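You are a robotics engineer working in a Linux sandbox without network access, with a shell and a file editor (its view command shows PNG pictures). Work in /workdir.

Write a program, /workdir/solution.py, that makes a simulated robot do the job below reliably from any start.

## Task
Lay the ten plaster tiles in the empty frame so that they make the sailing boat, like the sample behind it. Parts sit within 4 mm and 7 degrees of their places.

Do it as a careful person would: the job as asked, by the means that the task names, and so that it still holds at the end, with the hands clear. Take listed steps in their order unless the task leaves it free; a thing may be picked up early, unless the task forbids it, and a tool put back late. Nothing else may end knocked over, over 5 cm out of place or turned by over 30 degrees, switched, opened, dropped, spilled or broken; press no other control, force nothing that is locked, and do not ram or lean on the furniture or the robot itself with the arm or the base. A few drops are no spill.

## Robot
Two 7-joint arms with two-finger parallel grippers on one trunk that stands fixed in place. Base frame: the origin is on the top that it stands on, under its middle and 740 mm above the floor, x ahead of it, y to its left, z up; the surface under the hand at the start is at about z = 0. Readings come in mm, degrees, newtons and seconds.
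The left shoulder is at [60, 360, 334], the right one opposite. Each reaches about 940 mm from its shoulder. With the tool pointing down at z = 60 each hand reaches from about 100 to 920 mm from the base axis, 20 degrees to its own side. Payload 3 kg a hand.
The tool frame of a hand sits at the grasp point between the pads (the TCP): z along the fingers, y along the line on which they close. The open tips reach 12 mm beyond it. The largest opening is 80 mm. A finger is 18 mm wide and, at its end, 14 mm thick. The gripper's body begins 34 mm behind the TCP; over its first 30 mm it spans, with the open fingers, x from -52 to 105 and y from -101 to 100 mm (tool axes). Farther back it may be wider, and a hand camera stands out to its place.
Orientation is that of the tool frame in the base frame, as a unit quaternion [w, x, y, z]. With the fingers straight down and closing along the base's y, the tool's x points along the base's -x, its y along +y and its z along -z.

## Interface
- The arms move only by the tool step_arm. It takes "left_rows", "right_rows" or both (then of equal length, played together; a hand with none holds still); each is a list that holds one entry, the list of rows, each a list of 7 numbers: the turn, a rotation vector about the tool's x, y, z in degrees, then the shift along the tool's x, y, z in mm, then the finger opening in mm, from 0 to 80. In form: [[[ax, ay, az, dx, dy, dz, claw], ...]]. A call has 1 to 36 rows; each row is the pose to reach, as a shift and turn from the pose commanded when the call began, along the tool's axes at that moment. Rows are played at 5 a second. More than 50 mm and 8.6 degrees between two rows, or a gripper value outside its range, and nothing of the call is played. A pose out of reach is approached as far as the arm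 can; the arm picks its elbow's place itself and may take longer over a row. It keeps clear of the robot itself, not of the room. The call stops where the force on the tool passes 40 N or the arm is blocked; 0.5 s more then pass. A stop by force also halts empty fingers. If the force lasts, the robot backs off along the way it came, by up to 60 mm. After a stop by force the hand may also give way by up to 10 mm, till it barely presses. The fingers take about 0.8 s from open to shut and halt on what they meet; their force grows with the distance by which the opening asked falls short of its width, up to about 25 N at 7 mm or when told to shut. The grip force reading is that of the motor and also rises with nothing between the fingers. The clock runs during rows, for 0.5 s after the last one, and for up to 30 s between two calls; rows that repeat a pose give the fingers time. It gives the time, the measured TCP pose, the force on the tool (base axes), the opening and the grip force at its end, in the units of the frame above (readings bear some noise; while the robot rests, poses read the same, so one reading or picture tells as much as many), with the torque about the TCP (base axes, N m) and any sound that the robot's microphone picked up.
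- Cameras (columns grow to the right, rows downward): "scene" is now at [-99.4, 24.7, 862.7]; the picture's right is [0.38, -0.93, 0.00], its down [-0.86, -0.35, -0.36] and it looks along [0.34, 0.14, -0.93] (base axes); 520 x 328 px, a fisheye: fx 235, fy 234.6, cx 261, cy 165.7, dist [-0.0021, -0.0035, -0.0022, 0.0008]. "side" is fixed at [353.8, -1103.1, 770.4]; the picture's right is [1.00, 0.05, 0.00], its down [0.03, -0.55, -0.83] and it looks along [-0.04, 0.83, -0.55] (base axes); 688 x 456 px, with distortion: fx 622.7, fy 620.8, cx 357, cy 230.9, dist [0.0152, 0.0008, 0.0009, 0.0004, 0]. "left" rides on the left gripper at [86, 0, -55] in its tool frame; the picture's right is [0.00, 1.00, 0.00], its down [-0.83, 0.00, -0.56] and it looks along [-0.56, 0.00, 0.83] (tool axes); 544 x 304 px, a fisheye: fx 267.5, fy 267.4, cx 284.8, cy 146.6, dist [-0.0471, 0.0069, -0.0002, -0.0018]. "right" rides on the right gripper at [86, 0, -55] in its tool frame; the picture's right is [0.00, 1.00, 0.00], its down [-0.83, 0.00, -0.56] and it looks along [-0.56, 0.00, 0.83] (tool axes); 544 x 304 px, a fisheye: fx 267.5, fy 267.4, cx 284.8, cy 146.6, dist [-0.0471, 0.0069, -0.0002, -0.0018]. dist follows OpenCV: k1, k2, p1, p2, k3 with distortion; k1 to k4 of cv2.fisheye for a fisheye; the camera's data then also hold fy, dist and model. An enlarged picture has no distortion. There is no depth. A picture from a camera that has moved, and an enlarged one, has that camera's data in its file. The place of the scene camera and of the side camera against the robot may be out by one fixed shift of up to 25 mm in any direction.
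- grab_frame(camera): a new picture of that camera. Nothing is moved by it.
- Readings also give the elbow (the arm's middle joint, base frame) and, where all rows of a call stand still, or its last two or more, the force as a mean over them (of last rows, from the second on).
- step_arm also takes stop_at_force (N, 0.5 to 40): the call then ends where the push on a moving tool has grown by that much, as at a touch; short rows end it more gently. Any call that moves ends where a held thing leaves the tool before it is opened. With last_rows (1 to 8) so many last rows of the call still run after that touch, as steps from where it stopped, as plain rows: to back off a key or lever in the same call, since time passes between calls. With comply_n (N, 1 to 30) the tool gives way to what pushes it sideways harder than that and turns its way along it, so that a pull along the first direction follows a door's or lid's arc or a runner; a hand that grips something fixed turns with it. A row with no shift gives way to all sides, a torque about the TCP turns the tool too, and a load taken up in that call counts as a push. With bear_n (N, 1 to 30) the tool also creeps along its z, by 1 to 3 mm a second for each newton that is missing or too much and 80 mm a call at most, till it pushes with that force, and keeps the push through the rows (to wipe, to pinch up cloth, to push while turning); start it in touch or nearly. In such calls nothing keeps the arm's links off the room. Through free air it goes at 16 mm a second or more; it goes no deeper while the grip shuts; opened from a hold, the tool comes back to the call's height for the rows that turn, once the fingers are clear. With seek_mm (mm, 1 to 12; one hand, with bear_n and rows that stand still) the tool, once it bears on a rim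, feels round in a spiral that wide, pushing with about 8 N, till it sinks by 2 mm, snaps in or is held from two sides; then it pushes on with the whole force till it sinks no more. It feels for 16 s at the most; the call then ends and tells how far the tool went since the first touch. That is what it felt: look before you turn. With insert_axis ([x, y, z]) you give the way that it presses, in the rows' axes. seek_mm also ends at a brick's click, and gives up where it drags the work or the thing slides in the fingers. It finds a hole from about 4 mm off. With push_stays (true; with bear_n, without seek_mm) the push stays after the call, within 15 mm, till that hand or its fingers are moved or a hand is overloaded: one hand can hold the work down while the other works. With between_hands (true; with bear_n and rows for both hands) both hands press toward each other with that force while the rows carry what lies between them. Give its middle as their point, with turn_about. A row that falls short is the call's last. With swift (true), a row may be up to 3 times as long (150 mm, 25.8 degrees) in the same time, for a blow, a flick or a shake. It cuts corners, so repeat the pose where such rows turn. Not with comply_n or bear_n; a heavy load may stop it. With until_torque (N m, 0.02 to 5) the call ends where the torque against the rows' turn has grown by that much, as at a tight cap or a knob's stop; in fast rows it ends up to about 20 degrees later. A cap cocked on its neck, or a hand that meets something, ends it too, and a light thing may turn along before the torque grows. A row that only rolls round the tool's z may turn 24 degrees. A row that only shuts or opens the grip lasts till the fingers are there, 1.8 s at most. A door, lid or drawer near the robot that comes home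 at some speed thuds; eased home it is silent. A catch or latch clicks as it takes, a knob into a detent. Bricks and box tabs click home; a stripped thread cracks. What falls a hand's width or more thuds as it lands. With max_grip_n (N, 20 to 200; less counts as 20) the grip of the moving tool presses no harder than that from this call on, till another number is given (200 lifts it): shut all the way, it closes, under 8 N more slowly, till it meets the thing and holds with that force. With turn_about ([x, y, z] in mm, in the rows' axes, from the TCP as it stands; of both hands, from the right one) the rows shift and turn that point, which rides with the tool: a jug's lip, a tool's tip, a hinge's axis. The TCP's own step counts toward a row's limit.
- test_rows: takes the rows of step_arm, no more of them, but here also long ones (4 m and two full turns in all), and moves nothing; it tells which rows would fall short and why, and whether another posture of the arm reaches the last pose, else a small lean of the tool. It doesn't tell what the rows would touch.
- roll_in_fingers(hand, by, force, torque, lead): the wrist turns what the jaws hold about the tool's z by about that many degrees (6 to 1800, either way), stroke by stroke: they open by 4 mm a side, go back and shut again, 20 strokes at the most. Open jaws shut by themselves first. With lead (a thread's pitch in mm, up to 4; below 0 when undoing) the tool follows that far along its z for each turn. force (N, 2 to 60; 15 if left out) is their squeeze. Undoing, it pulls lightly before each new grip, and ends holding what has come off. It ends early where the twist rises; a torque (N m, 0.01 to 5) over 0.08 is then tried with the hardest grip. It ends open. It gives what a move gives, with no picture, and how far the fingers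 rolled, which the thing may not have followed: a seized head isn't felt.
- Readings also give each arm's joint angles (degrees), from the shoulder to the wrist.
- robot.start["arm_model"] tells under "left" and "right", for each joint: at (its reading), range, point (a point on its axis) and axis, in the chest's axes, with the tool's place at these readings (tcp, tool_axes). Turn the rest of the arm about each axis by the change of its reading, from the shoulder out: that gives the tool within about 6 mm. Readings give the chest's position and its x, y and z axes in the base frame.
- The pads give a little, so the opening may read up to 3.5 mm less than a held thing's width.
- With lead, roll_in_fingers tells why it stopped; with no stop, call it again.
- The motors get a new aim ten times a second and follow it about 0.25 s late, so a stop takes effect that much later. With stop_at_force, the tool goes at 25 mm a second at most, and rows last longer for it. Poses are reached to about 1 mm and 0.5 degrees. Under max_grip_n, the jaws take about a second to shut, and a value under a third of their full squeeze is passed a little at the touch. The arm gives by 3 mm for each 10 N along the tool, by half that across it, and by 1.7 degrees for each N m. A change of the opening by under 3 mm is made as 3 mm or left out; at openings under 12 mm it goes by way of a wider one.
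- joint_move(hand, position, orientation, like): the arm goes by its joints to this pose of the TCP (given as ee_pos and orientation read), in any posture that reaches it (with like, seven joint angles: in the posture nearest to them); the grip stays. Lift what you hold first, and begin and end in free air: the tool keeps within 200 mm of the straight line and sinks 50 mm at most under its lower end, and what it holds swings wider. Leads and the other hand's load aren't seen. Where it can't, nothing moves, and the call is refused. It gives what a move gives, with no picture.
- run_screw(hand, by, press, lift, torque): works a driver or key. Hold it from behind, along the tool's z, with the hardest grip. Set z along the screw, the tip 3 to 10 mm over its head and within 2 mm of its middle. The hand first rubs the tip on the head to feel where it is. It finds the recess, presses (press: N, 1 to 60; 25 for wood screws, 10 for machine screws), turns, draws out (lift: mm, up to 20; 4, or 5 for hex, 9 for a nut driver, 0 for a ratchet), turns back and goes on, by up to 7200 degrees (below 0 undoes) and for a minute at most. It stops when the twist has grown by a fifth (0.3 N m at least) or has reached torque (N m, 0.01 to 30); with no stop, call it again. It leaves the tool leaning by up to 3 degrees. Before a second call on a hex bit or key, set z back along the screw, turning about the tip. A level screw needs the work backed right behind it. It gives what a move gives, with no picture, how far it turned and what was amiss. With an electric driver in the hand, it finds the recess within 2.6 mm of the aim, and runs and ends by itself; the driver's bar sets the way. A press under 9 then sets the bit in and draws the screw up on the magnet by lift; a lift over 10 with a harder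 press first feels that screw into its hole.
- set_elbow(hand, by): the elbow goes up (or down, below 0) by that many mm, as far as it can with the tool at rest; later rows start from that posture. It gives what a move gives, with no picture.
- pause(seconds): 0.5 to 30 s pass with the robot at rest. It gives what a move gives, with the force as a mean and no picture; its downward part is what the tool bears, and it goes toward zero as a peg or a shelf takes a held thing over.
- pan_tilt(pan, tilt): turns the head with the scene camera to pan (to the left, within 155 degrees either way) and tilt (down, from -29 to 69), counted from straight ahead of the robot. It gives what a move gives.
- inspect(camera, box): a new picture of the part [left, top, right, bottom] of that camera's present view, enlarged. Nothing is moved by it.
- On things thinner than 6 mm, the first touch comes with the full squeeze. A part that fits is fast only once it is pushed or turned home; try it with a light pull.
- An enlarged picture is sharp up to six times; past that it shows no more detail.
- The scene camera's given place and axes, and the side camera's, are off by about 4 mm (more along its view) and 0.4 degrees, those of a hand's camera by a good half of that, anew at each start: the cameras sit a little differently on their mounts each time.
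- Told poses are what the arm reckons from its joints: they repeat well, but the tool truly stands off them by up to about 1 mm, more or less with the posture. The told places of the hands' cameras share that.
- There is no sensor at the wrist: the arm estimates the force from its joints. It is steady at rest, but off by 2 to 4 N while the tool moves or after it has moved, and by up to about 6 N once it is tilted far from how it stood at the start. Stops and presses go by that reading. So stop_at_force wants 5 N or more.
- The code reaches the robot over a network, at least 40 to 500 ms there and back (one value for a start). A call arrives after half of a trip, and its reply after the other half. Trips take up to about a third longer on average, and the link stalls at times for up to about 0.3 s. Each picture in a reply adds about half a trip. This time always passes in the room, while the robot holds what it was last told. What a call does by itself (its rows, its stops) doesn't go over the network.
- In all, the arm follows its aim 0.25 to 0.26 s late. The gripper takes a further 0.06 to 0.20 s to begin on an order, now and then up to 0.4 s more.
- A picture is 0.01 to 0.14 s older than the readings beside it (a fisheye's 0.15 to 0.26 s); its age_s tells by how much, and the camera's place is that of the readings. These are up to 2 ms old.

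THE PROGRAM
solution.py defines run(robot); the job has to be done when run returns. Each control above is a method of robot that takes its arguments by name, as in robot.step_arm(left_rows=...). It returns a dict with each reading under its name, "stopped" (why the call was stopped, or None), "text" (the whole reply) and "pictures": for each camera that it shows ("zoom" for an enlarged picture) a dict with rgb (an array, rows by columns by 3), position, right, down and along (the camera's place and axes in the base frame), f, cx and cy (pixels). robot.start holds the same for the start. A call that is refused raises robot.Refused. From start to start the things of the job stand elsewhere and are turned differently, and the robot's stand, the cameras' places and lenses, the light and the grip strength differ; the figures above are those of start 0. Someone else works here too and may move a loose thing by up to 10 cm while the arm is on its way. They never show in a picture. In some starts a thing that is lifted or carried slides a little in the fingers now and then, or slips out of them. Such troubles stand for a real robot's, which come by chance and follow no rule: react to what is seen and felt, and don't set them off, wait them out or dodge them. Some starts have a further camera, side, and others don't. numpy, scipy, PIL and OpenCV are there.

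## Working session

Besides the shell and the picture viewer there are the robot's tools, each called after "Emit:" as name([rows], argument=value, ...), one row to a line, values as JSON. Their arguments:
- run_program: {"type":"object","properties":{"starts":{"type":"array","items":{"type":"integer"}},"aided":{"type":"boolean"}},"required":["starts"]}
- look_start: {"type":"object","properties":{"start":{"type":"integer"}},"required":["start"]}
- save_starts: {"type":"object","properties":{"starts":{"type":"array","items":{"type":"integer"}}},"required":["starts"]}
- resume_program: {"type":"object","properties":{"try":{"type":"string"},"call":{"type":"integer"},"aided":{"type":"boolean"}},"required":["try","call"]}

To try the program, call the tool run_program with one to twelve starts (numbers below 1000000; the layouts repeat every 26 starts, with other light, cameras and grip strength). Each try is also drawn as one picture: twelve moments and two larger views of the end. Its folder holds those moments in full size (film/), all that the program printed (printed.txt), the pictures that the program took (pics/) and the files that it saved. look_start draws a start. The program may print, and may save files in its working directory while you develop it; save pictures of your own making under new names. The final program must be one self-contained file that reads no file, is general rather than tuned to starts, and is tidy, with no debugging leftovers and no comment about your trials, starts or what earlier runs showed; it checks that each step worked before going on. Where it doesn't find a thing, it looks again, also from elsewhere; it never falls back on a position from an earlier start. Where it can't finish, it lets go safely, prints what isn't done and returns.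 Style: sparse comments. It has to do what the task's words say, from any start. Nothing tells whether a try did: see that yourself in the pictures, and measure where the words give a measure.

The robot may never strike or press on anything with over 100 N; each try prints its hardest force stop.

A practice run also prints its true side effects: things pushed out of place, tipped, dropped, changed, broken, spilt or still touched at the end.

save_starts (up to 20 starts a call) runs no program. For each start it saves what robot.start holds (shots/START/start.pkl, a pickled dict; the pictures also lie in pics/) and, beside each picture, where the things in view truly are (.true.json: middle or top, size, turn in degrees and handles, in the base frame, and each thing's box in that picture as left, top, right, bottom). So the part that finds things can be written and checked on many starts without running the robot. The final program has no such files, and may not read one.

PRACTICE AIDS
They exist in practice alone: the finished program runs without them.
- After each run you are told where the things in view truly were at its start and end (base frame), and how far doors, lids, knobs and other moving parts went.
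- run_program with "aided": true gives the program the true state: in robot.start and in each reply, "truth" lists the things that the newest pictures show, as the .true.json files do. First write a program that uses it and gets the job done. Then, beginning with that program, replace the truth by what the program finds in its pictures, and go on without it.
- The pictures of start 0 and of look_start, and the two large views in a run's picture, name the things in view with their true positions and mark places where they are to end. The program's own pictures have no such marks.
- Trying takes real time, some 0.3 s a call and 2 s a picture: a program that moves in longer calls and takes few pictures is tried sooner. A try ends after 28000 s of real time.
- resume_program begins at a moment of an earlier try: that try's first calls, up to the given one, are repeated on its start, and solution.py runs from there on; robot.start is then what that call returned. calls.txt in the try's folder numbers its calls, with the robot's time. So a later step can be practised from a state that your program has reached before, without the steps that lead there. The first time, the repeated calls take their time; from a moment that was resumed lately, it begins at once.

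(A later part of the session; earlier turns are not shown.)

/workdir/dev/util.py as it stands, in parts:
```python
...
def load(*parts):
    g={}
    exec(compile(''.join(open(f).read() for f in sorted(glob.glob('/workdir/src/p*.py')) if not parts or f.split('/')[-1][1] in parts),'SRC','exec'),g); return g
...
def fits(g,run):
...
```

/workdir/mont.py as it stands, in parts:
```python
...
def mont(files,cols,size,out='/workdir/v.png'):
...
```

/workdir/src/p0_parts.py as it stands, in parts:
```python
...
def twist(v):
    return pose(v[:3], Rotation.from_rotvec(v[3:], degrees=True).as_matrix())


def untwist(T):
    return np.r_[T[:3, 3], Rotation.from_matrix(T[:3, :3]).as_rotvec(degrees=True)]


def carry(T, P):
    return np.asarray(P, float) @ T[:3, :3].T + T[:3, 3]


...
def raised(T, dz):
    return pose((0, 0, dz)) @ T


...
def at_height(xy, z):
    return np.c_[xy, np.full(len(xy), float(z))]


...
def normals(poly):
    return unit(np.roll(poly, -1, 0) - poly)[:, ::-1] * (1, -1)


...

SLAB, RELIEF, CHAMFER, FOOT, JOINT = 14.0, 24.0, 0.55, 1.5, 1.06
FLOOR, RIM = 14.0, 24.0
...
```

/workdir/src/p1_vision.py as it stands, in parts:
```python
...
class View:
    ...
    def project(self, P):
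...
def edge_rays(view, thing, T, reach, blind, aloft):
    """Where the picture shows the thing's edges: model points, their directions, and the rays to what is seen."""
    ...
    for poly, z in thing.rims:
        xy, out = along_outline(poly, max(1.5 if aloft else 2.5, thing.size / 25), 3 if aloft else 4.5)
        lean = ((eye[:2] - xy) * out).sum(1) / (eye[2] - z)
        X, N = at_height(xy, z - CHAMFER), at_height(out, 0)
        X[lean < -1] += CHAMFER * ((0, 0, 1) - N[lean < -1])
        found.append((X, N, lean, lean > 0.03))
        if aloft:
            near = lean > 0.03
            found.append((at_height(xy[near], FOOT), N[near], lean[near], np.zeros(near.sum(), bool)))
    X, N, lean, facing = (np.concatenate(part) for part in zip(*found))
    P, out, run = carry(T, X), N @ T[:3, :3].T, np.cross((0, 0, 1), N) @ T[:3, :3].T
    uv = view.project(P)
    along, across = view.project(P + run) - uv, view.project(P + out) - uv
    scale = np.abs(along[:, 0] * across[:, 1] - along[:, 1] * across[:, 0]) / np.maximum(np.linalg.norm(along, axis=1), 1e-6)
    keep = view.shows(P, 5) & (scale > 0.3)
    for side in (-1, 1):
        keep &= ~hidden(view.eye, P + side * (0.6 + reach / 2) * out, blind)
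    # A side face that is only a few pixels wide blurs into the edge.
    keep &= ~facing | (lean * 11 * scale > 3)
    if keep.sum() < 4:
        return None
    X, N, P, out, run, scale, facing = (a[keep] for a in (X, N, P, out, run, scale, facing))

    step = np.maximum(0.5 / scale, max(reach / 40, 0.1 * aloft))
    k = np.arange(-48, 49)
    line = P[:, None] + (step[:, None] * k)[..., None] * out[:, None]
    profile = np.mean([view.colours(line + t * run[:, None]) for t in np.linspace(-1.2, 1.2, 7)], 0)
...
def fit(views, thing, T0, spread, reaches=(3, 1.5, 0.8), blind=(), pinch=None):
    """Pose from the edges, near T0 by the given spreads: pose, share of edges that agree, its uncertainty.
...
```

View /workdir/v.png

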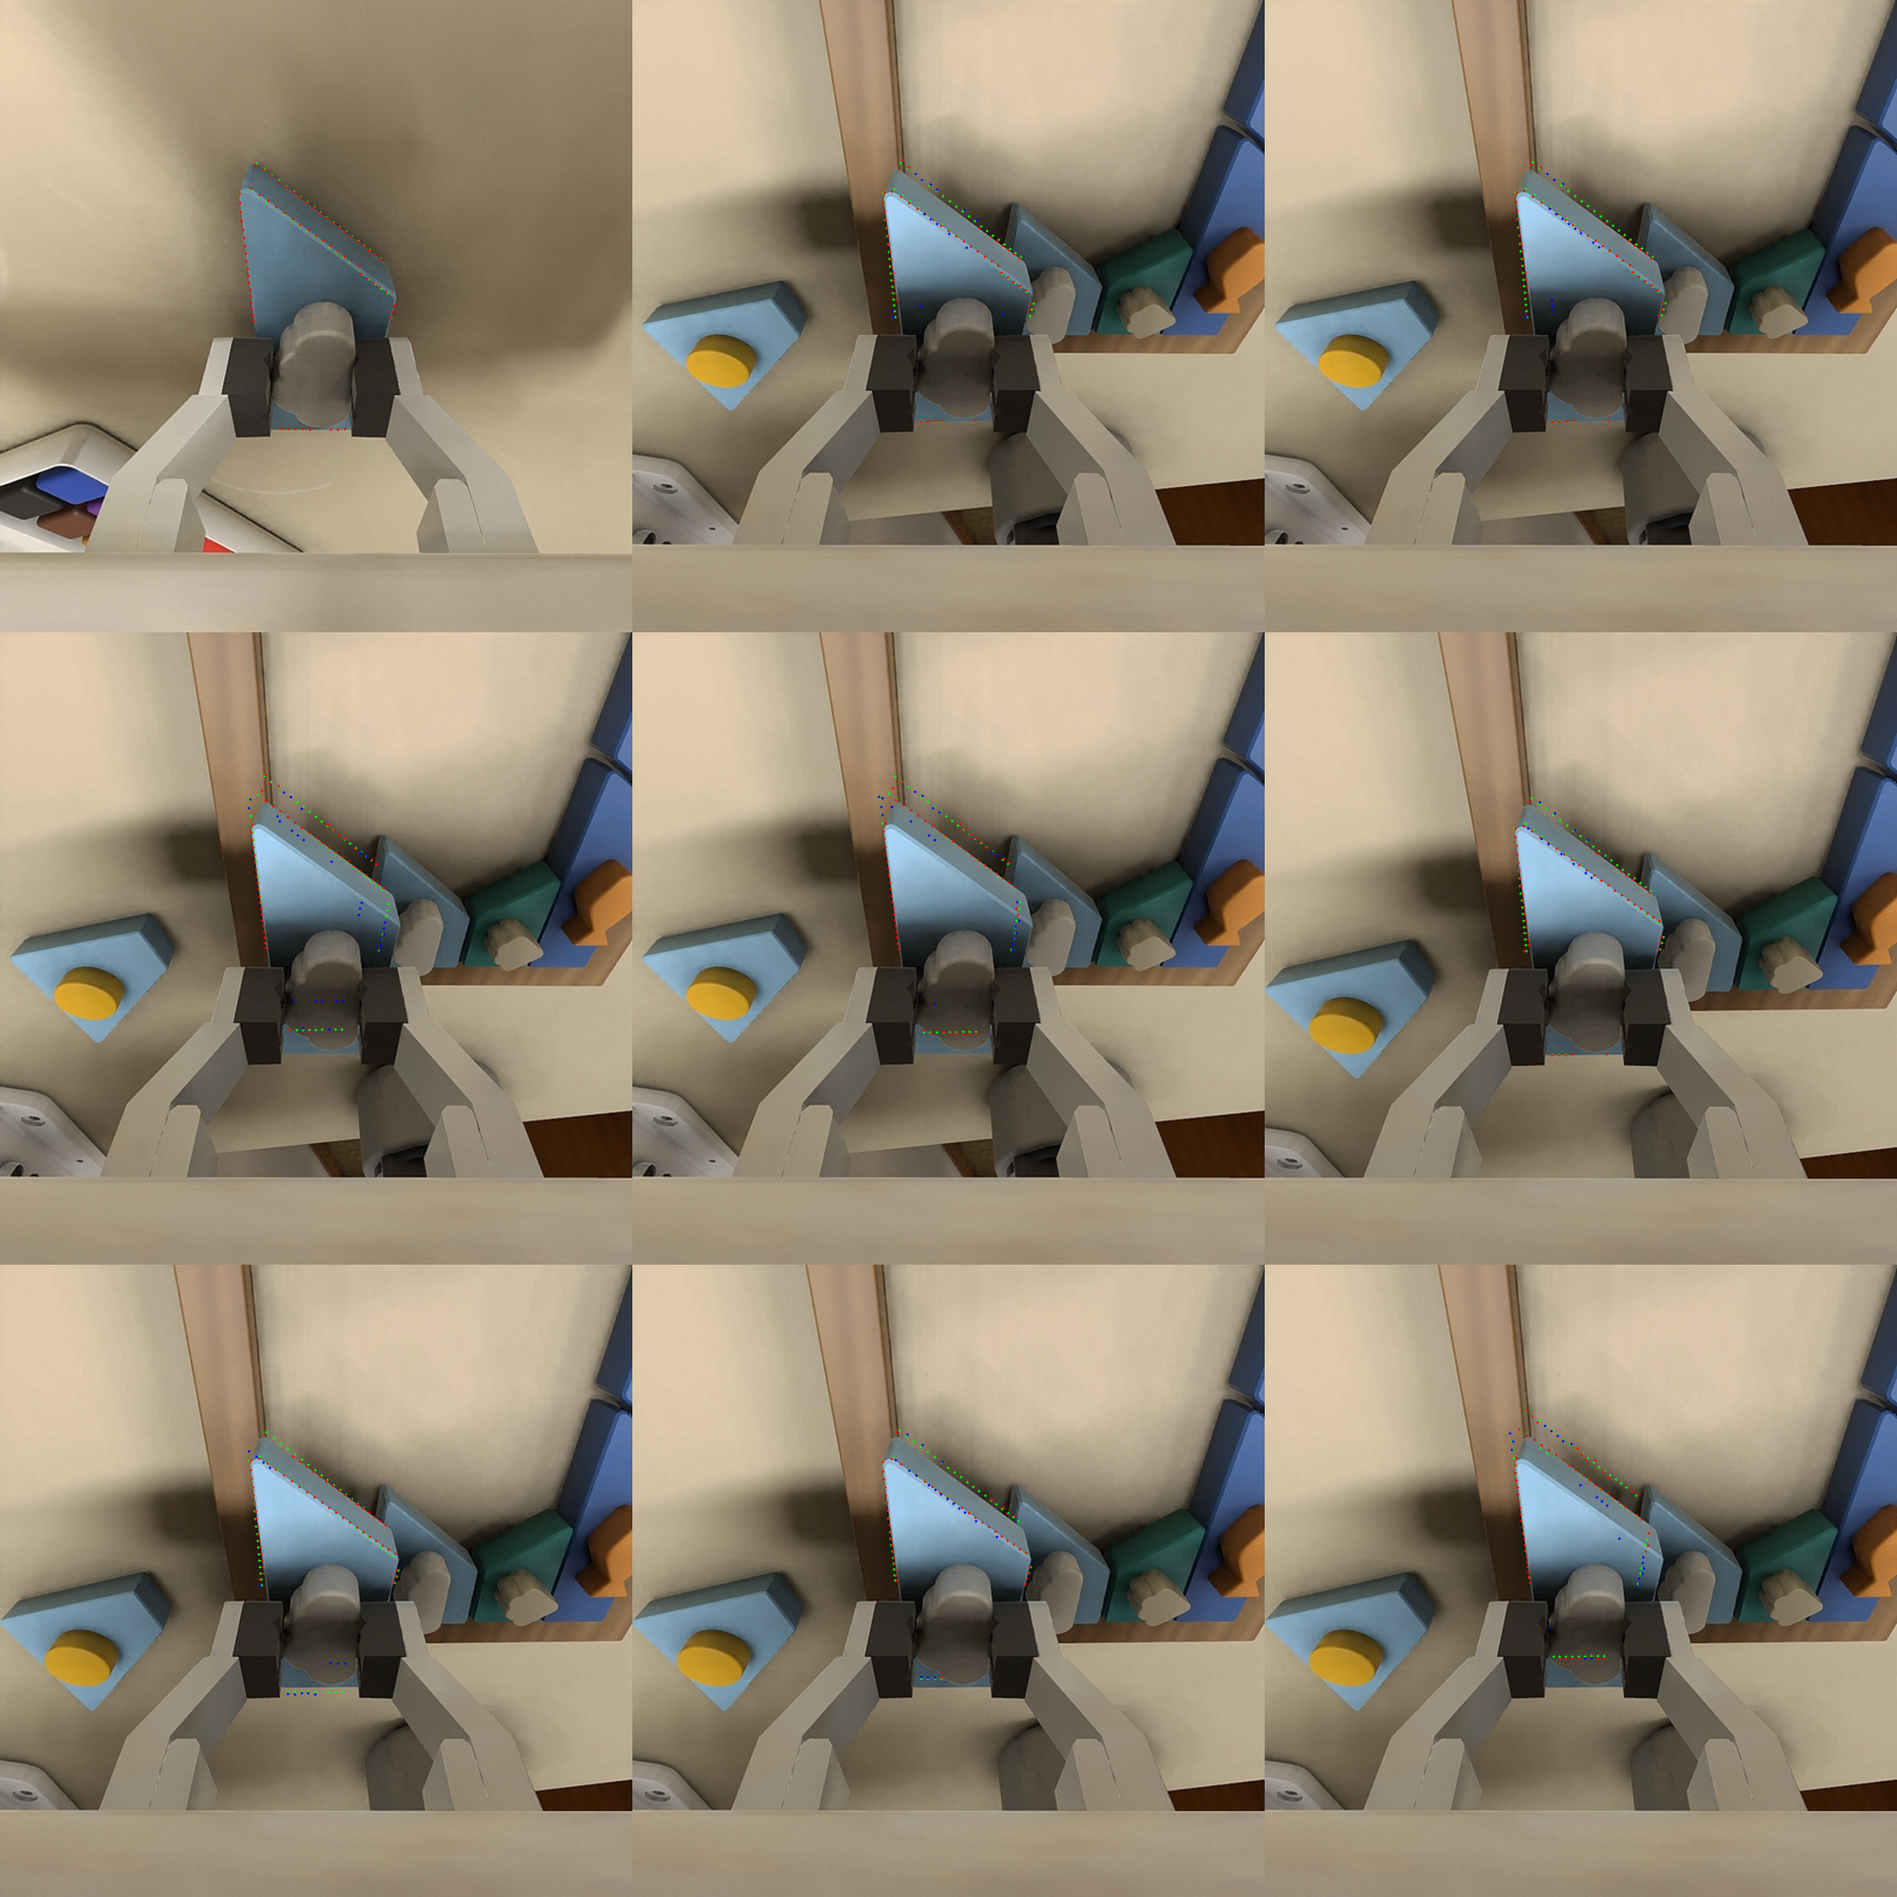

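```bash
cd /workdir && cat > t17.py <<'E'
from dev.util import *
g=load(); globals().update({k:v for k,v in g.items() if not k.startswith('__')})
SL=(0.4,0.7,2.5,0.5,4,1.5)
for run in sys.argv[1:]:
    last=None; s0=0; prev=-9
    for r in fits(g,run):
        if not r['aloft']: continue
        if r['spread'][0]>1: s0=r['out'][1]; continue
        if r['n']==last: continue
        last=r['n']
        if r['n']-prev<5: prev=r['n']; continue
        prev=r['n']
        vs=r['get'](); P=r['pinch']; T=r['T0']; t=time.time()
        res=[]
        for drop,tip in product((0,3,6),(0,-6,6,-13,13)):
            Tg=raised(T@P@twist([0,0,0,0,tip,0])@np.linalg.inv(P),-drop)
            S,s,d=fit(vs,r['obj'],Tg,SL,(2.5,1.5,.8),r['blind'],P)
            res.append((s,untwist(np.linalg.inv(T@P)@S@P)))
        h0=res[0]; b=max(res,key=lambda m:m[0]-0.008*abs(m[1][2])-0.004*abs(m[1][4]))
        alt=max([m[0] for m in res if abs(m[1][2]-b[1][2])>2 or abs(m[1][4]-b[1][4])>4],default=0)
        if h0[0]<0.85 or np.abs(b[1][[2,4]]/(1,2)).max()>1.2 or alt>b[0]-.1:
            print(run[-7:],r['n'],r['thing'],'grip %.2f h0 %.2f'%(s0,h0[0]),h0[1][[2,4]].round(1),'best %.2f'%b[0],b[1].round(1),'alt %.2f'%alt)
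print(time.time()-t)
E
python t17.py 018 019_start1 019_start2 019_start3 019_start4 019_start5
```

```text
018 47 0 grip 0.99 h0 1.00 [-1.6  4.3] best 1.00 [-0.4 -0.3 -1.3 -0.1  3.5 -0.1] alt 0.60
018 72 1 grip 0.47 h0 0.74 [ 0.8 -2.3] best 0.78 [ 0.9  0.2 -0.6 -0.1 -0.5 -1.6] alt 0.54
018 97 2 grip 1.00 h0 1.00 [-3.9 -0.7] best 1.00 [-0.5 -0.5 -3.5  0.  -0.6  0.7] alt 0.45
018 121 5 grip 1.00 h0 0.27 [ 1.9 -7.6] best 0.81 [-0.3  0.6 -8.4 -0.   2.3  0.8] alt 0.58
_start1 53 0 grip 0.75 h0 0.85 [-0.6 -0.3] best 1.00 [ 1.1  0.1 -1.3 -0.  -0.6  0.2] alt 0.90
_start1 79 1 grip 0.58 h0 0.58 [0.3 1.2] best 0.78 [ 0.9 -1.1 -0.5 -0.   1.2  0.9] alt 0.68
_start1 157 6 grip 0.98 h0 0.80 [ 0.3 -0.2] best 0.80 [ 0.2 -0.3  0.3  0.  -0.2  0.9] alt 0.80
_start1 279 8 grip 0.78 h0 0.88 [-1.1  3.3] best 0.89 [-0.3  0.  -0.8 -0.1  2.9  0.1] alt 0.62
_start1 346 3 grip 1.00 h0 0.96 [ 1.7 -0.8] best 0.98 [ 0.4 -0.2  1.3  0.1  0.   0.4] alt 0.70
_start2 77 1 grip 0.98 h0 0.60 [ 0.5 -1.1] best 0.72 [ 0.8 -0.7 -0.1 -0.1 -0.6  0.3] alt 0.62
_start2 100 2 grip 1.00 h0 1.00 [-1.9  1.1] best 1.00 [-0.3  0.  -1.7 -0.  -0.4  1. ] alt 0.48
_start2 145 6 grip 0.99 h0 0.52 [-0.2  1.2] best 0.69 [ 0.5  1.4  0.8 -0.  -1.7  0.1] alt 0.67
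_start2 175 3 grip 0.89 h0 0.83 [0.4 0.4] best 0.90 [-0.1  0.8  0.5  0.1 -0.9 -0.4] alt 0.74
_start2 207 7 grip 0.97 h0 0.32 [ 0.8 -2.6] best 0.85 [-0.3 -0.  -7.1  0.1 -0.1 -3.8] alt 0.34
_start2 233 4 grip 0.32 h0 0.28 [-0.4  1.9] best 0.33 [-0.1 -0.2 -0.4  0.   6.4  0.6] alt 0.30
_start2 252 4 grip 0.87 h0 0.83 [-0.6 -0.2] best 0.87 [-0.3  0.  -1.3  0.   2.9  0.1] alt 0.79
_start2 276 9 grip 0.81 h0 0.36 [ 0.4 -2.1] best 0.94 [-0.4 -1.9 -6.  -0.1 -3.1 -0.2] alt 0.41
_start3 128 5 grip 0.97 h0 0.97 [0.3 1.1] best 0.97 [ 0.   0.1  0.3  0.   1.1 -0.3] alt 0.96
_start3 178 3 grip 0.79 h0 0.62 [-0.4 -2.9] best 0.75 [-0.   0.  -6.   0.1 13.1 -0. ] alt 0.63
_start3 198 3 grip 0.94 h0 0.91 [-0.6  3.5] best 0.91 [-0.1  0.7 -0.6  0.1  3.5 -0.7] alt 0.67
_start4 50 0 grip 0.92 h0 0.70 [-0.4 -0.5] best 0.87 [-0.   0.5 -1.2 -0.   5.8  0.9] alt 0.70
_start4 68 0 grip 0.99 h0 0.86 [-1.4  2.1] best 0.99 [-0.2 -0.1 -1.2 -0.   2.4 -0.4] alt 0.87
_start4 185 3 grip 0.90 h0 0.76 [-0.   2.2] best 0.96 [-0.  -0.7  0.9 -0.1 -0.7  0.3] alt 0.73
_start4 240 4 grip 0.83 h0 0.83 [-0.6  0.3] best 0.86 [ 0.1  0.8 -0.6  0.3  0.5  0.5] alt 0.56
_start5 95 1 grip 0.73 h0 0.74 [-1.2 -0.5] best 0.74 [-0.3  0.7 -1.1  0.  -0.4  2. ] alt 0.69
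_start5 147 5 grip 0.57 h0 0.35 [ 0.1 -1.7] best 0.35 [ 0.   0.1  0.1 -0.  -1.7  0. ] alt 0.36
_start5 213 7 grip 0.96 h0 0.78 [-0.3 -0.2] best 0.82 [ 0.3  0.  -0.5  0.1 -0.2  0. ] alt 0.80
_start5 238 4 grip 0.70 h0 0.66 [-0.1 -3.2] best 0.73 [-0.1  0.1 -0.4 -0.  16.   0.3] alt 0.66
_start5 255 4 grip 0.90 h0 0.66 [0.7 0.3] best 0.87 [ 1.1  0.2 -2.  -0.1  4.8 -0.4] alt 0.71
_start5 280 9 grip 0.96 h0 0.53 [-2. -6.] best 0.96 [-0.2  0.6 -4.3  0.1  6.1 -0.6] alt 0.62
0.20360922813415527
```

```bash
cd /workdir && cat > t14.py <<'E'
from dev.util import *
g=load(); globals().update({k:v for k,v in g.items() if not k.startswith('__')})
ims=[]
for a in sys.argv[1:]:
  run,n=a.split(':')
  for r in fits(g,run):
    if r['n']!=int(n): continue
    vs=r['get'](); v=vs[0]
    T,s,d=fit(vs,r['obj'],r['T0'],r['spread'],r['reaches'],r['blind'],r['pinch'])
    print(a,r['thing'],round(s,2),untwist(np.linalg.inv(r['T0'])@T))
    k=170/np.percentile(v.rgb,75)
    b=cv2.resize(np.uint8(np.clip(v.rgb*k,0,255))[:,:,::-1],None,fx=2,fy=2,interpolation=cv2.INTER_CUBIC)
    th=r['obj']; own=[(T,th.knob,14,24)] if r['thing']>=0 else []
    e=edge_rays(v,th,T,r['reaches'][-1],r['blind']+own,r['aloft'])
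    if e:
        X,D,rays,eyes,noise,good=e[:6]
        uv=v.project(carry(T,X))
        for p,q,ok in zip(uv,v.project(eyes+rays*100),good):
            cv2.circle(b,tuple(int(round(x)) for x in (p+.5)*2-.5),2,(0,255,0),-1)
            cv2.circle(b,tuple(int(round(x)) for x in (q+.5)*2-.5),2,(0,0,255) if ok else (255,0,0),-1)
        c=(uv.min(0)+uv.max(0)); h=np.ptp(uv,axis=0).max()+50
        b=b[max(0,int(c[1]-h)):int(c[1]+h),max(0,int(c[0]-h)):int(c[0]+h)]
    ims.append(b); break
mont(ims,min(len(ims),3),800 if len(ims)<3 else 620)
E
python t14.py 019_start2:233 019_start5:147 019_start1:79 019_start2:77 019_start5:238 019_start4:50
```

```text
019_start2:233 4 0.24 [ 0.06 -0.25 -0.14 -0.12 -0.34  0.55]
019_start5:147 5 0.3 [ 0.02  0.53 -0.27  0.41  0.62  0.15]
019_start1:79 1 0.58 [-0.44  1.13  0.35  0.39 -0.94  0.51]
019_start2:77 1 0.62 [ 0.31 -0.87  0.43 -0.34 -0.63  0.58]
019_start5:238 4 0.65 [-0.53  1.09 -0.16  2.64  0.25  0.19]
019_start4:50 0 0.73 [-0.11  0.17 -0.39  0.28  0.07 -0.22]
```

View /workdir/v.png

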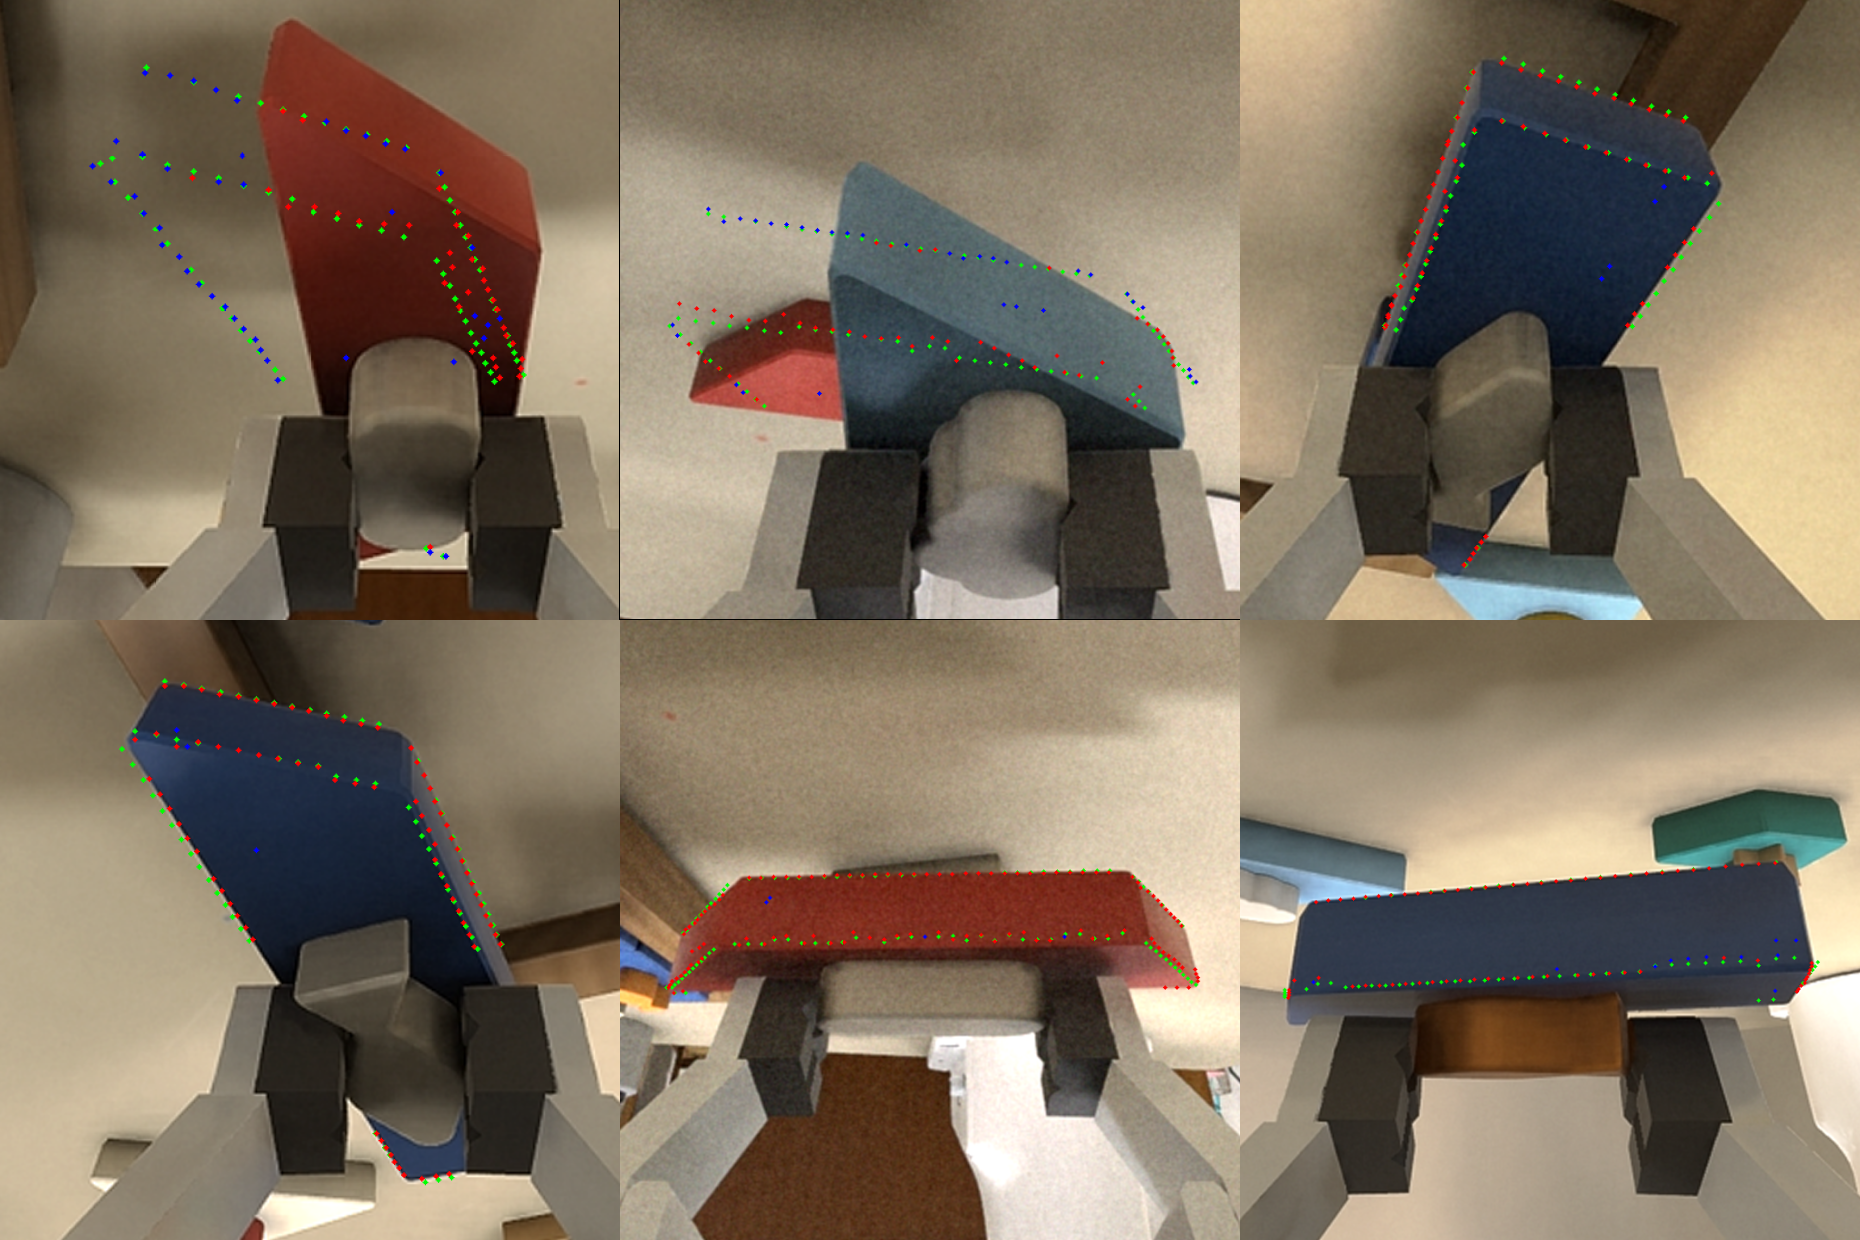

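```bash
cd /workdir && python - <<'E'
s=open('src/p1_vision.py').read()
s=s.replace("at_height(xy[near], FOOT)","at_height(xy[near] - TAPER * out[near], FOOT)")
open('src/p1_vision.py','w').write(s)
s=open('src/p0_parts.py').read()
s=s.replace("SLAB, RELIEF, CHAMFER, FOOT, JOINT = 14.0, 24.0, 0.55, 1.5, 1.06","SLAB, RELIEF, JOINT = 14.0, 24.0, 1.06\nCHAMFER, FOOT, TAPER = 0.55, 1.5, 0.0")
open('src/p0_parts.py','w').write(s)
E
cat > t18.py <<'E'
from dev.util import *
g=load(); globals().update({k:v for k,v in g.items() if not k.startswith('__')})
data=[]
for run in '018 019_start1 019_start2 019_start3 019_start4 019_start5'.split():
    last=None; s0=0; prev=-9
    for r in fits(g,run):
        if not r['aloft']: continue
        if r['spread'][0]>1:
            s0=r['out'][1]
            if s0>.45: data.append(('grip',r,r['get']()))
            continue
        if r['n']==last: continue
        last=r['n']
        if r['n']-prev<5: prev=r['n']; continue
        prev=r['n']
        if r['out'][1]>.55: data.append(('air',r,r['get']()))
print(len(data))
for foot,taper,ch in [(f,t,.55) for f in (0,.7,1.5,2.3) for t in (0,.3,.6,.9)]:
    g['FOOT'],g['TAPER'],g['CHAMFER']=foot,taper,ch
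    o={'grip':[],'air':[]}
    for k,r,vs in data:
        T,s,d=fit(vs,r['obj'],r['T0'],r['spread'],r['reaches'],r['blind'],r['pinch'])
        P=r['pinch']; o[k].append(np.r_[s,untwist(np.linalg.inv(r['T0']@P)@T@P)])
    print(foot,taper,ch,'grip %.3f air %.3f'%(np.mean(o['grip'],0)[0],np.mean(o['air'],0)[0]),np.median(o['grip'],0)[1:],np.median(o['air'],0)[1:])
E
python t18.py
```

```text
125
0 0 0.55 grip 0.703 air 0.811 [ 0.79  0.09  0.03 -0.   -0.03  0.05] [ 0.1   0.01  0.13  0.   -1.99  0.01]
0 0.3 0.55 grip 0.783 air 0.845 [ 0.77  0.04 -0.   -0.   -0.03 -0.  ] [ 0.07  0.09 -0.06 -0.01 -1.13  0.04]
0 0.6 0.55 grip 0.841 air 0.874 [ 0.61  0.1  -0.01 -0.   -0.04 -0.  ] [ 0.04  0.04 -0.13 -0.01 -0.64 -0.02]
0 0.9 0.55 grip 0.918 air 0.902 [ 0.42  0.08  0.01 -0.   -0.04 -0.02] [ 0.01  0.04 -0.15 -0.01 -0.22 -0.03]
0.7 0 0.55 grip 0.805 air 0.853 [ 0.68  0.1  -0.02 -0.   -0.03  0.02] [ 0.07  0.08 -0.08 -0.   -0.86  0.05]
0.7 0.3 0.55 grip 0.882 air 0.897 [ 0.47  0.08 -0.01  0.   -0.04  0.03] [ 0.03  0.04 -0.17 -0.01 -0.34  0.02]
0.7 0.6 0.55 grip 0.927 air 0.911 [ 0.28  0.08  0.02 -0.   -0.02  0.03] [-0.02  0.06 -0.19  0.    0.04 -0.04]
0.7 0.9 0.55 grip 0.897 air 0.887 [-0.    0.08  0.04 -0.    0.02  0.04] [-0.07  0.07 -0.26  0.02  0.69 -0.07]
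1.5 0 0.55 grip 0.906 air 0.892 [ 0.29  0.14 -0.    0.01 -0.02  0.08] [-0.01  0.05 -0.28  0.01 -0.14  0.05]
1.5 0.3 0.55 grip 0.902 air 0.899 [0.06 0.15 0.02 0.   0.   0.05] [-0.06  0.06 -0.35  0.01  0.2   0.01]
1.5 0.6 0.55 grip 0.854 air 0.854 [-0.11  0.07  0.03  0.    0.04 -0.03] [-0.09  0.07 -0.41  0.03  0.91 -0.03]
1.5 0.9 0.55 grip 0.772 air 0.805 [-0.32  0.12  0.01  0.01  0.04 -0.1 ] [-0.1   0.08 -0.51  0.03  1.4  -0.12]
2.3 0 0.55 grip 0.865 air 0.848 [-0.01  0.14  0.02  0.    0.01 -0.03] [-0.08  0.09 -0.46  0.02  0.37  0.04]
2.3 0.3 0.55 grip 0.793 air 0.795 [-0.18  0.15  0.02  0.    0.03 -0.07] [-0.1   0.06 -0.47  0.    0.48 -0.05]
2.3 0.6 0.55 grip 0.723 air 0.737 [-0.43  0.16  0.01  0.    0.02 -0.1 ] [-0.11  0.03 -0.56 -0.01  1.16 -0.11]
2.3 0.9 0.55 grip 0.663 air 0.673 [-0.51  0.08 -0.    0.    0.01 -0.03] [-0.09  0.05 -0.77  0.01  0.72 -0.19]
```

```bash
cd /workdir && sed -i 's/^CHAMFER, FOOT, TAPER = .*/CHAMFER, FOOT, TAPER = 0.55, 0.6, 0.6/' src/p0_parts.py && cat > t19.py <<'E'
exec(open('t18.py').read().split("for foot")[0])
rows=[]
for k,r,vs in data:
    th=r['obj']
    T,s,d=fit(vs,th,r['T0'],r['spread'],r['reaches'],r['blind'],r['pinch'])
    if s<.7: continue
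    X,D,rays,eyes,noise,good=edge_rays(vs[0],th,T,1.0,r['blind']+[(T,th.knob,14,24)],True)
    Ti=np.linalg.inv(T); e=carry(Ti,eyes[0]); R=rays@T[:3,:3]
    P=e+R*((X[:,2]-e[2])/R[:,2])[:,None]; N=np.cross(D,(0,0,1))
    off=((P-X)*N).sum(1); lean=((e-X)*N).sum(1)/(e[2]-X[:,2])
    side=(N[:,:2]@normals(th.outline).T).argmax(1)
    for o,l,z,sd,ok in zip(off,lean,X[:,2],side,good):
        if ok: rows.append((o,l,round(z,2),r['thing'],sd,k=='air'))
a=np.array(rows)
for z in np.unique(a[:,2]):
    for lo,hi in ((-3,-1),(-1,-.3),(-.3,.03),(.03,.3),(.3,.6),(.6,1),(1,3)):
        m=(a[:,2]==z)&(a[:,1]>lo)&(a[:,1]<=hi)
        if m.sum()>20: print(z,lo,hi,m.sum(),np.percentile(a[m,0],[25,50,75]))
for t in range(10):
    print(t,[(int(m.sum()),round(float(np.median(a[m,0])),2)) if m.sum() else 0 for sd in range(4) for m in [(a[:,3]==t)&(a[:,4]==sd)]])
E
python t19.py
```

```text
125
0.6 0.03 0.3 525 [-0.02  0.03  0.1 ]
0.6 0.3 0.6 1089 [-0.14 -0.03  0.03]
0.6 0.6 1 1620 [-0.06 -0.    0.07]
0.6 1 3 191 [-0.14  0.03  0.1 ]
13.45 -1 -0.3 321 [-0.07 -0.02  0.03]
13.45 -0.3 0.03 941 [-0.08 -0.    0.06]
13.45 0.03 0.3 74 [0.07 1.06 1.31]
13.45 0.3 0.6 352 [0.01 0.11 0.18]
13.45 0.6 1 511 [0.1  0.18 0.26]
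13.45 1 3 171 [0.09 0.21 0.37]
14.0 -3 -1 564 [-0.06  0.03  0.13]
14.0 0.03 0.3 120 [-0.25  0.03  0.49]
14.0 0.3 0.6 191 [-0.1  -0.03  0.01]
14.0 0.6 1 630 [-0.1  -0.04  0.01]
14.0 1 3 670 [-0.08 -0.04 -0.01]
0 [(114, -0.04), (325, -0.01), (170, -0.01), (405, -0.01)]
1 [(148, -0.03), (363, -0.01), (69, -0.05), (185, -0.01)]
2 [(181, 0.0), (166, -0.0), (35, -0.01), (205, -0.01)]
3 [(93, 0.02), (85, -0.0), (362, 0.01), (301, 0.0)]
4 [(194, -0.01), (254, -0.01), (183, 0.02), (156, -0.01)]
5 [(56, -0.01), (5, -0.13), (207, -0.0), (335, -0.01)]
6 [(274, 0.02), (135, 0.05), (270, 0.01), (210, 0.01)]
7 [(237, 0.04), (122, 0.01), (322, 0.02), (361, 0.01)]
8 [(615, 0.01), (239, 0.04), (134, 0.04), 0]
9 [(99, -0.0), (297, -0.01), (169, -0.01), 0]
```

```bash
cd /workdir && sed -i 's/^CHAMFER, FOOT, TAPER = .*/CHAMFER, FOOT, TAPER = 0.65, 0.6, 0.6/' src/p0_parts.py && python - <<'E'
s=open('src/p1_vision.py').read()
s=s.replace("keep &= ~facing | (lean * 11 * scale > 3)","keep &= ~facing | (lean * 11 * scale > 3) & (lean > 0.27 * aloft)")
open('src/p1_vision.py','w').write(s)
E
cat > t17.py <<'E'
from dev.util import *
g=load(); globals().update({k:v for k,v in g.items() if not k.startswith('__')})
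SL=(0.4,0.7,2.5,0.5,4,1.5)
n=0
for run in sys.argv[1:]:
    last=None; s0=0; prev=-9
    for r in fits(g,run):
        if not r['aloft']: continue
        if r['spread'][0]>1:
            vs=r['get'](); S,s0,d=fit(vs,r['obj'],r['T0'],r['spread'],r['reaches'],r['blind'],r['pinch']); C=np.linalg.inv(vs[0].T)@S; continue
        if r['n']==last: continue
        last=r['n']
        if r['n']-prev<5: prev=r['n']; continue
        prev=r['n']
        vs=r['get'](); P=r['pinch']; T=vs[0].T@C; t=time.time()
        res=[]
        for drop,tip in product((0,3,6),(0,-6,6,-13,13)):
            Tg=raised(T@P@twist([0,0,0,0,tip,0])@np.linalg.inv(P),-drop)
            S,s,d=fit(vs,r['obj'],Tg,SL,(2.5,1.5,.8),r['blind'],P)
            res.append((s,untwist(np.linalg.inv(T@P)@S@P)))
        h0=res[0]; b=max(res,key=lambda m:m[0]-0.008*abs(m[1][2])-0.004*abs(m[1][4]))
        alt=max([m[0] for m in res if abs(m[1][2]-b[1][2])>2 or abs(m[1][4]-b[1][4])>4],default=0); n+=1
        if h0[0]<0.85 or np.abs(b[1][[2,4]]/(1,2)).max()>1.2 or alt>b[0]-.1:
            print(run[-7:],r['n'],r['thing'],'grip %.2f h0 %.2f'%(s0,h0[0]),h0[1][[2,4]].round(1),'best %.2f'%b[0],b[1].round(1),'alt %.2f'%alt)
print(n)
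E
python t17.py 018 019_start1 019_start2 019_start3 019_start4 019_start5
```

```text
018 47 0 grip 0.99 h0 1.00 [-1.5  2.5] best 1.00 [-0.2  0.1 -1.3 -0.   1.9 -0. ] alt 0.80
018 72 1 grip 0.68 h0 0.76 [-0.5 -0.3] best 0.82 [ 0.   1.4 -1.5  0.2  1.5 -0.2] alt 0.65
018 97 2 grip 1.00 h0 1.00 [-3.5 -0.8] best 1.00 [-0.4 -0.  -3.2 -0.1 -0.8  0.8] alt 0.34
018 121 5 grip 1.00 h0 0.25 [-1.1  0.6] best 0.85 [-0.3  0.4 -8.  -0.   1.5  1. ] alt 0.73
018 146 6 grip 0.91 h0 0.95 [ 0.2 -0.4] best 0.95 [-0.1 -0.2  0.2 -0.  -0.4 -0.2] alt 0.88
_start1 79 1 grip 0.64 h0 0.63 [-0.4  0.4] best 0.73 [ 0.2 -0.8 -2.  -0.   2.4  1.1] alt 0.68
_start1 173 6 grip 0.98 h0 0.96 [ 0.1 -0.3] best 0.96 [ 0.  -0.2  0.1 -0.  -0.3 -0.3] alt 0.95
_start1 329 3 grip 0.97 h0 0.95 [ 0.3 -2.1] best 0.97 [-0.1  0.2  0.6 -0.  -4.6 -0. ] alt 0.79
_start2 145 6 grip 1.00 h0 0.58 [0.2 0.9] best 0.90 [ 0.4  0.6  0.9 -0.1 -2.   1. ] alt 0.68
_start2 207 7 grip 0.96 h0 0.28 [-0.6 -4.5] best 0.99 [-0.4  0.  -6.3  0.1 -0.  -4. ] alt 0.37
_start2 233 4 grip 0.35 h0 0.33 [-0.5  1.1] best 0.33 [-0.   0.1 -0.5  0.   1.1  0. ] alt 0.39
_start2 252 4 grip 0.81 h0 0.83 [-1.  -0.8] best 0.83 [-0.3  0.4 -1.   0.1 -0.8  0.8] alt 0.83
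_start2 276 9 grip 0.84 h0 0.57 [-1.  -2.3] best 0.94 [-0.1 -0.1 -5.3 -0.1 -3.   0.3] alt 0.57
_start2 365 6 grip 0.97 h0 0.99 [-0.3 -0.7] best 0.99 [ 0.  -0.1 -0.2 -0.  -0.5  0.1] alt 0.90
_start3 178 3 grip 0.77 h0 0.66 [-0.  -1.3] best 0.68 [ 0.  -0.1 -0.   0.1 -1.8 -0.5] alt 0.65
_start3 198 3 grip 0.94 h0 0.81 [-1.6  7.1] best 0.92 [-0.4  0.6 -0.1  0.1  1.  -0.2] alt 0.89
_start4 50 0 grip 0.99 h0 0.99 [ 0.2 -3. ] best 0.99 [-0.1 -0.   0.2  0.2 -3.  -1.4] alt 0.81
_start4 240 4 grip 0.84 h0 0.83 [-0.  -0.8] best 0.95 [ 0.   0.4 -0.1  0.2  1.   0.5] alt 0.53
_start5 95 1 grip 0.90 h0 0.84 [-2.4 -1.7] best 0.90 [ 0.4 -0.5 -3.1  0.  -0.2  2.3] alt 0.84
_start5 147 5 grip 0.41 h0 0.29 [ 0.3 -1.9] best 0.29 [ 0.  -0.3  0.3 -0.  -1.9  0.2] alt 0.32
_start5 238 4 grip 0.71 h0 0.69 [-0.1 -1.3] best 0.69 [ 0.   0.2 -0.1  0.  -1.3  0.1] alt 0.60
_start5 255 4 grip 0.97 h0 0.89 [-0.3  0. ] best 0.89 [ 0.   0.1 -0.3 -0.   0.   0.5] alt 0.85
_start5 280 9 grip 0.98 h0 0.59 [-1.6 -3.7] best 0.98 [ 0.   0.1 -3.5  0.1  5.6 -0.3] alt 0.67
66
```

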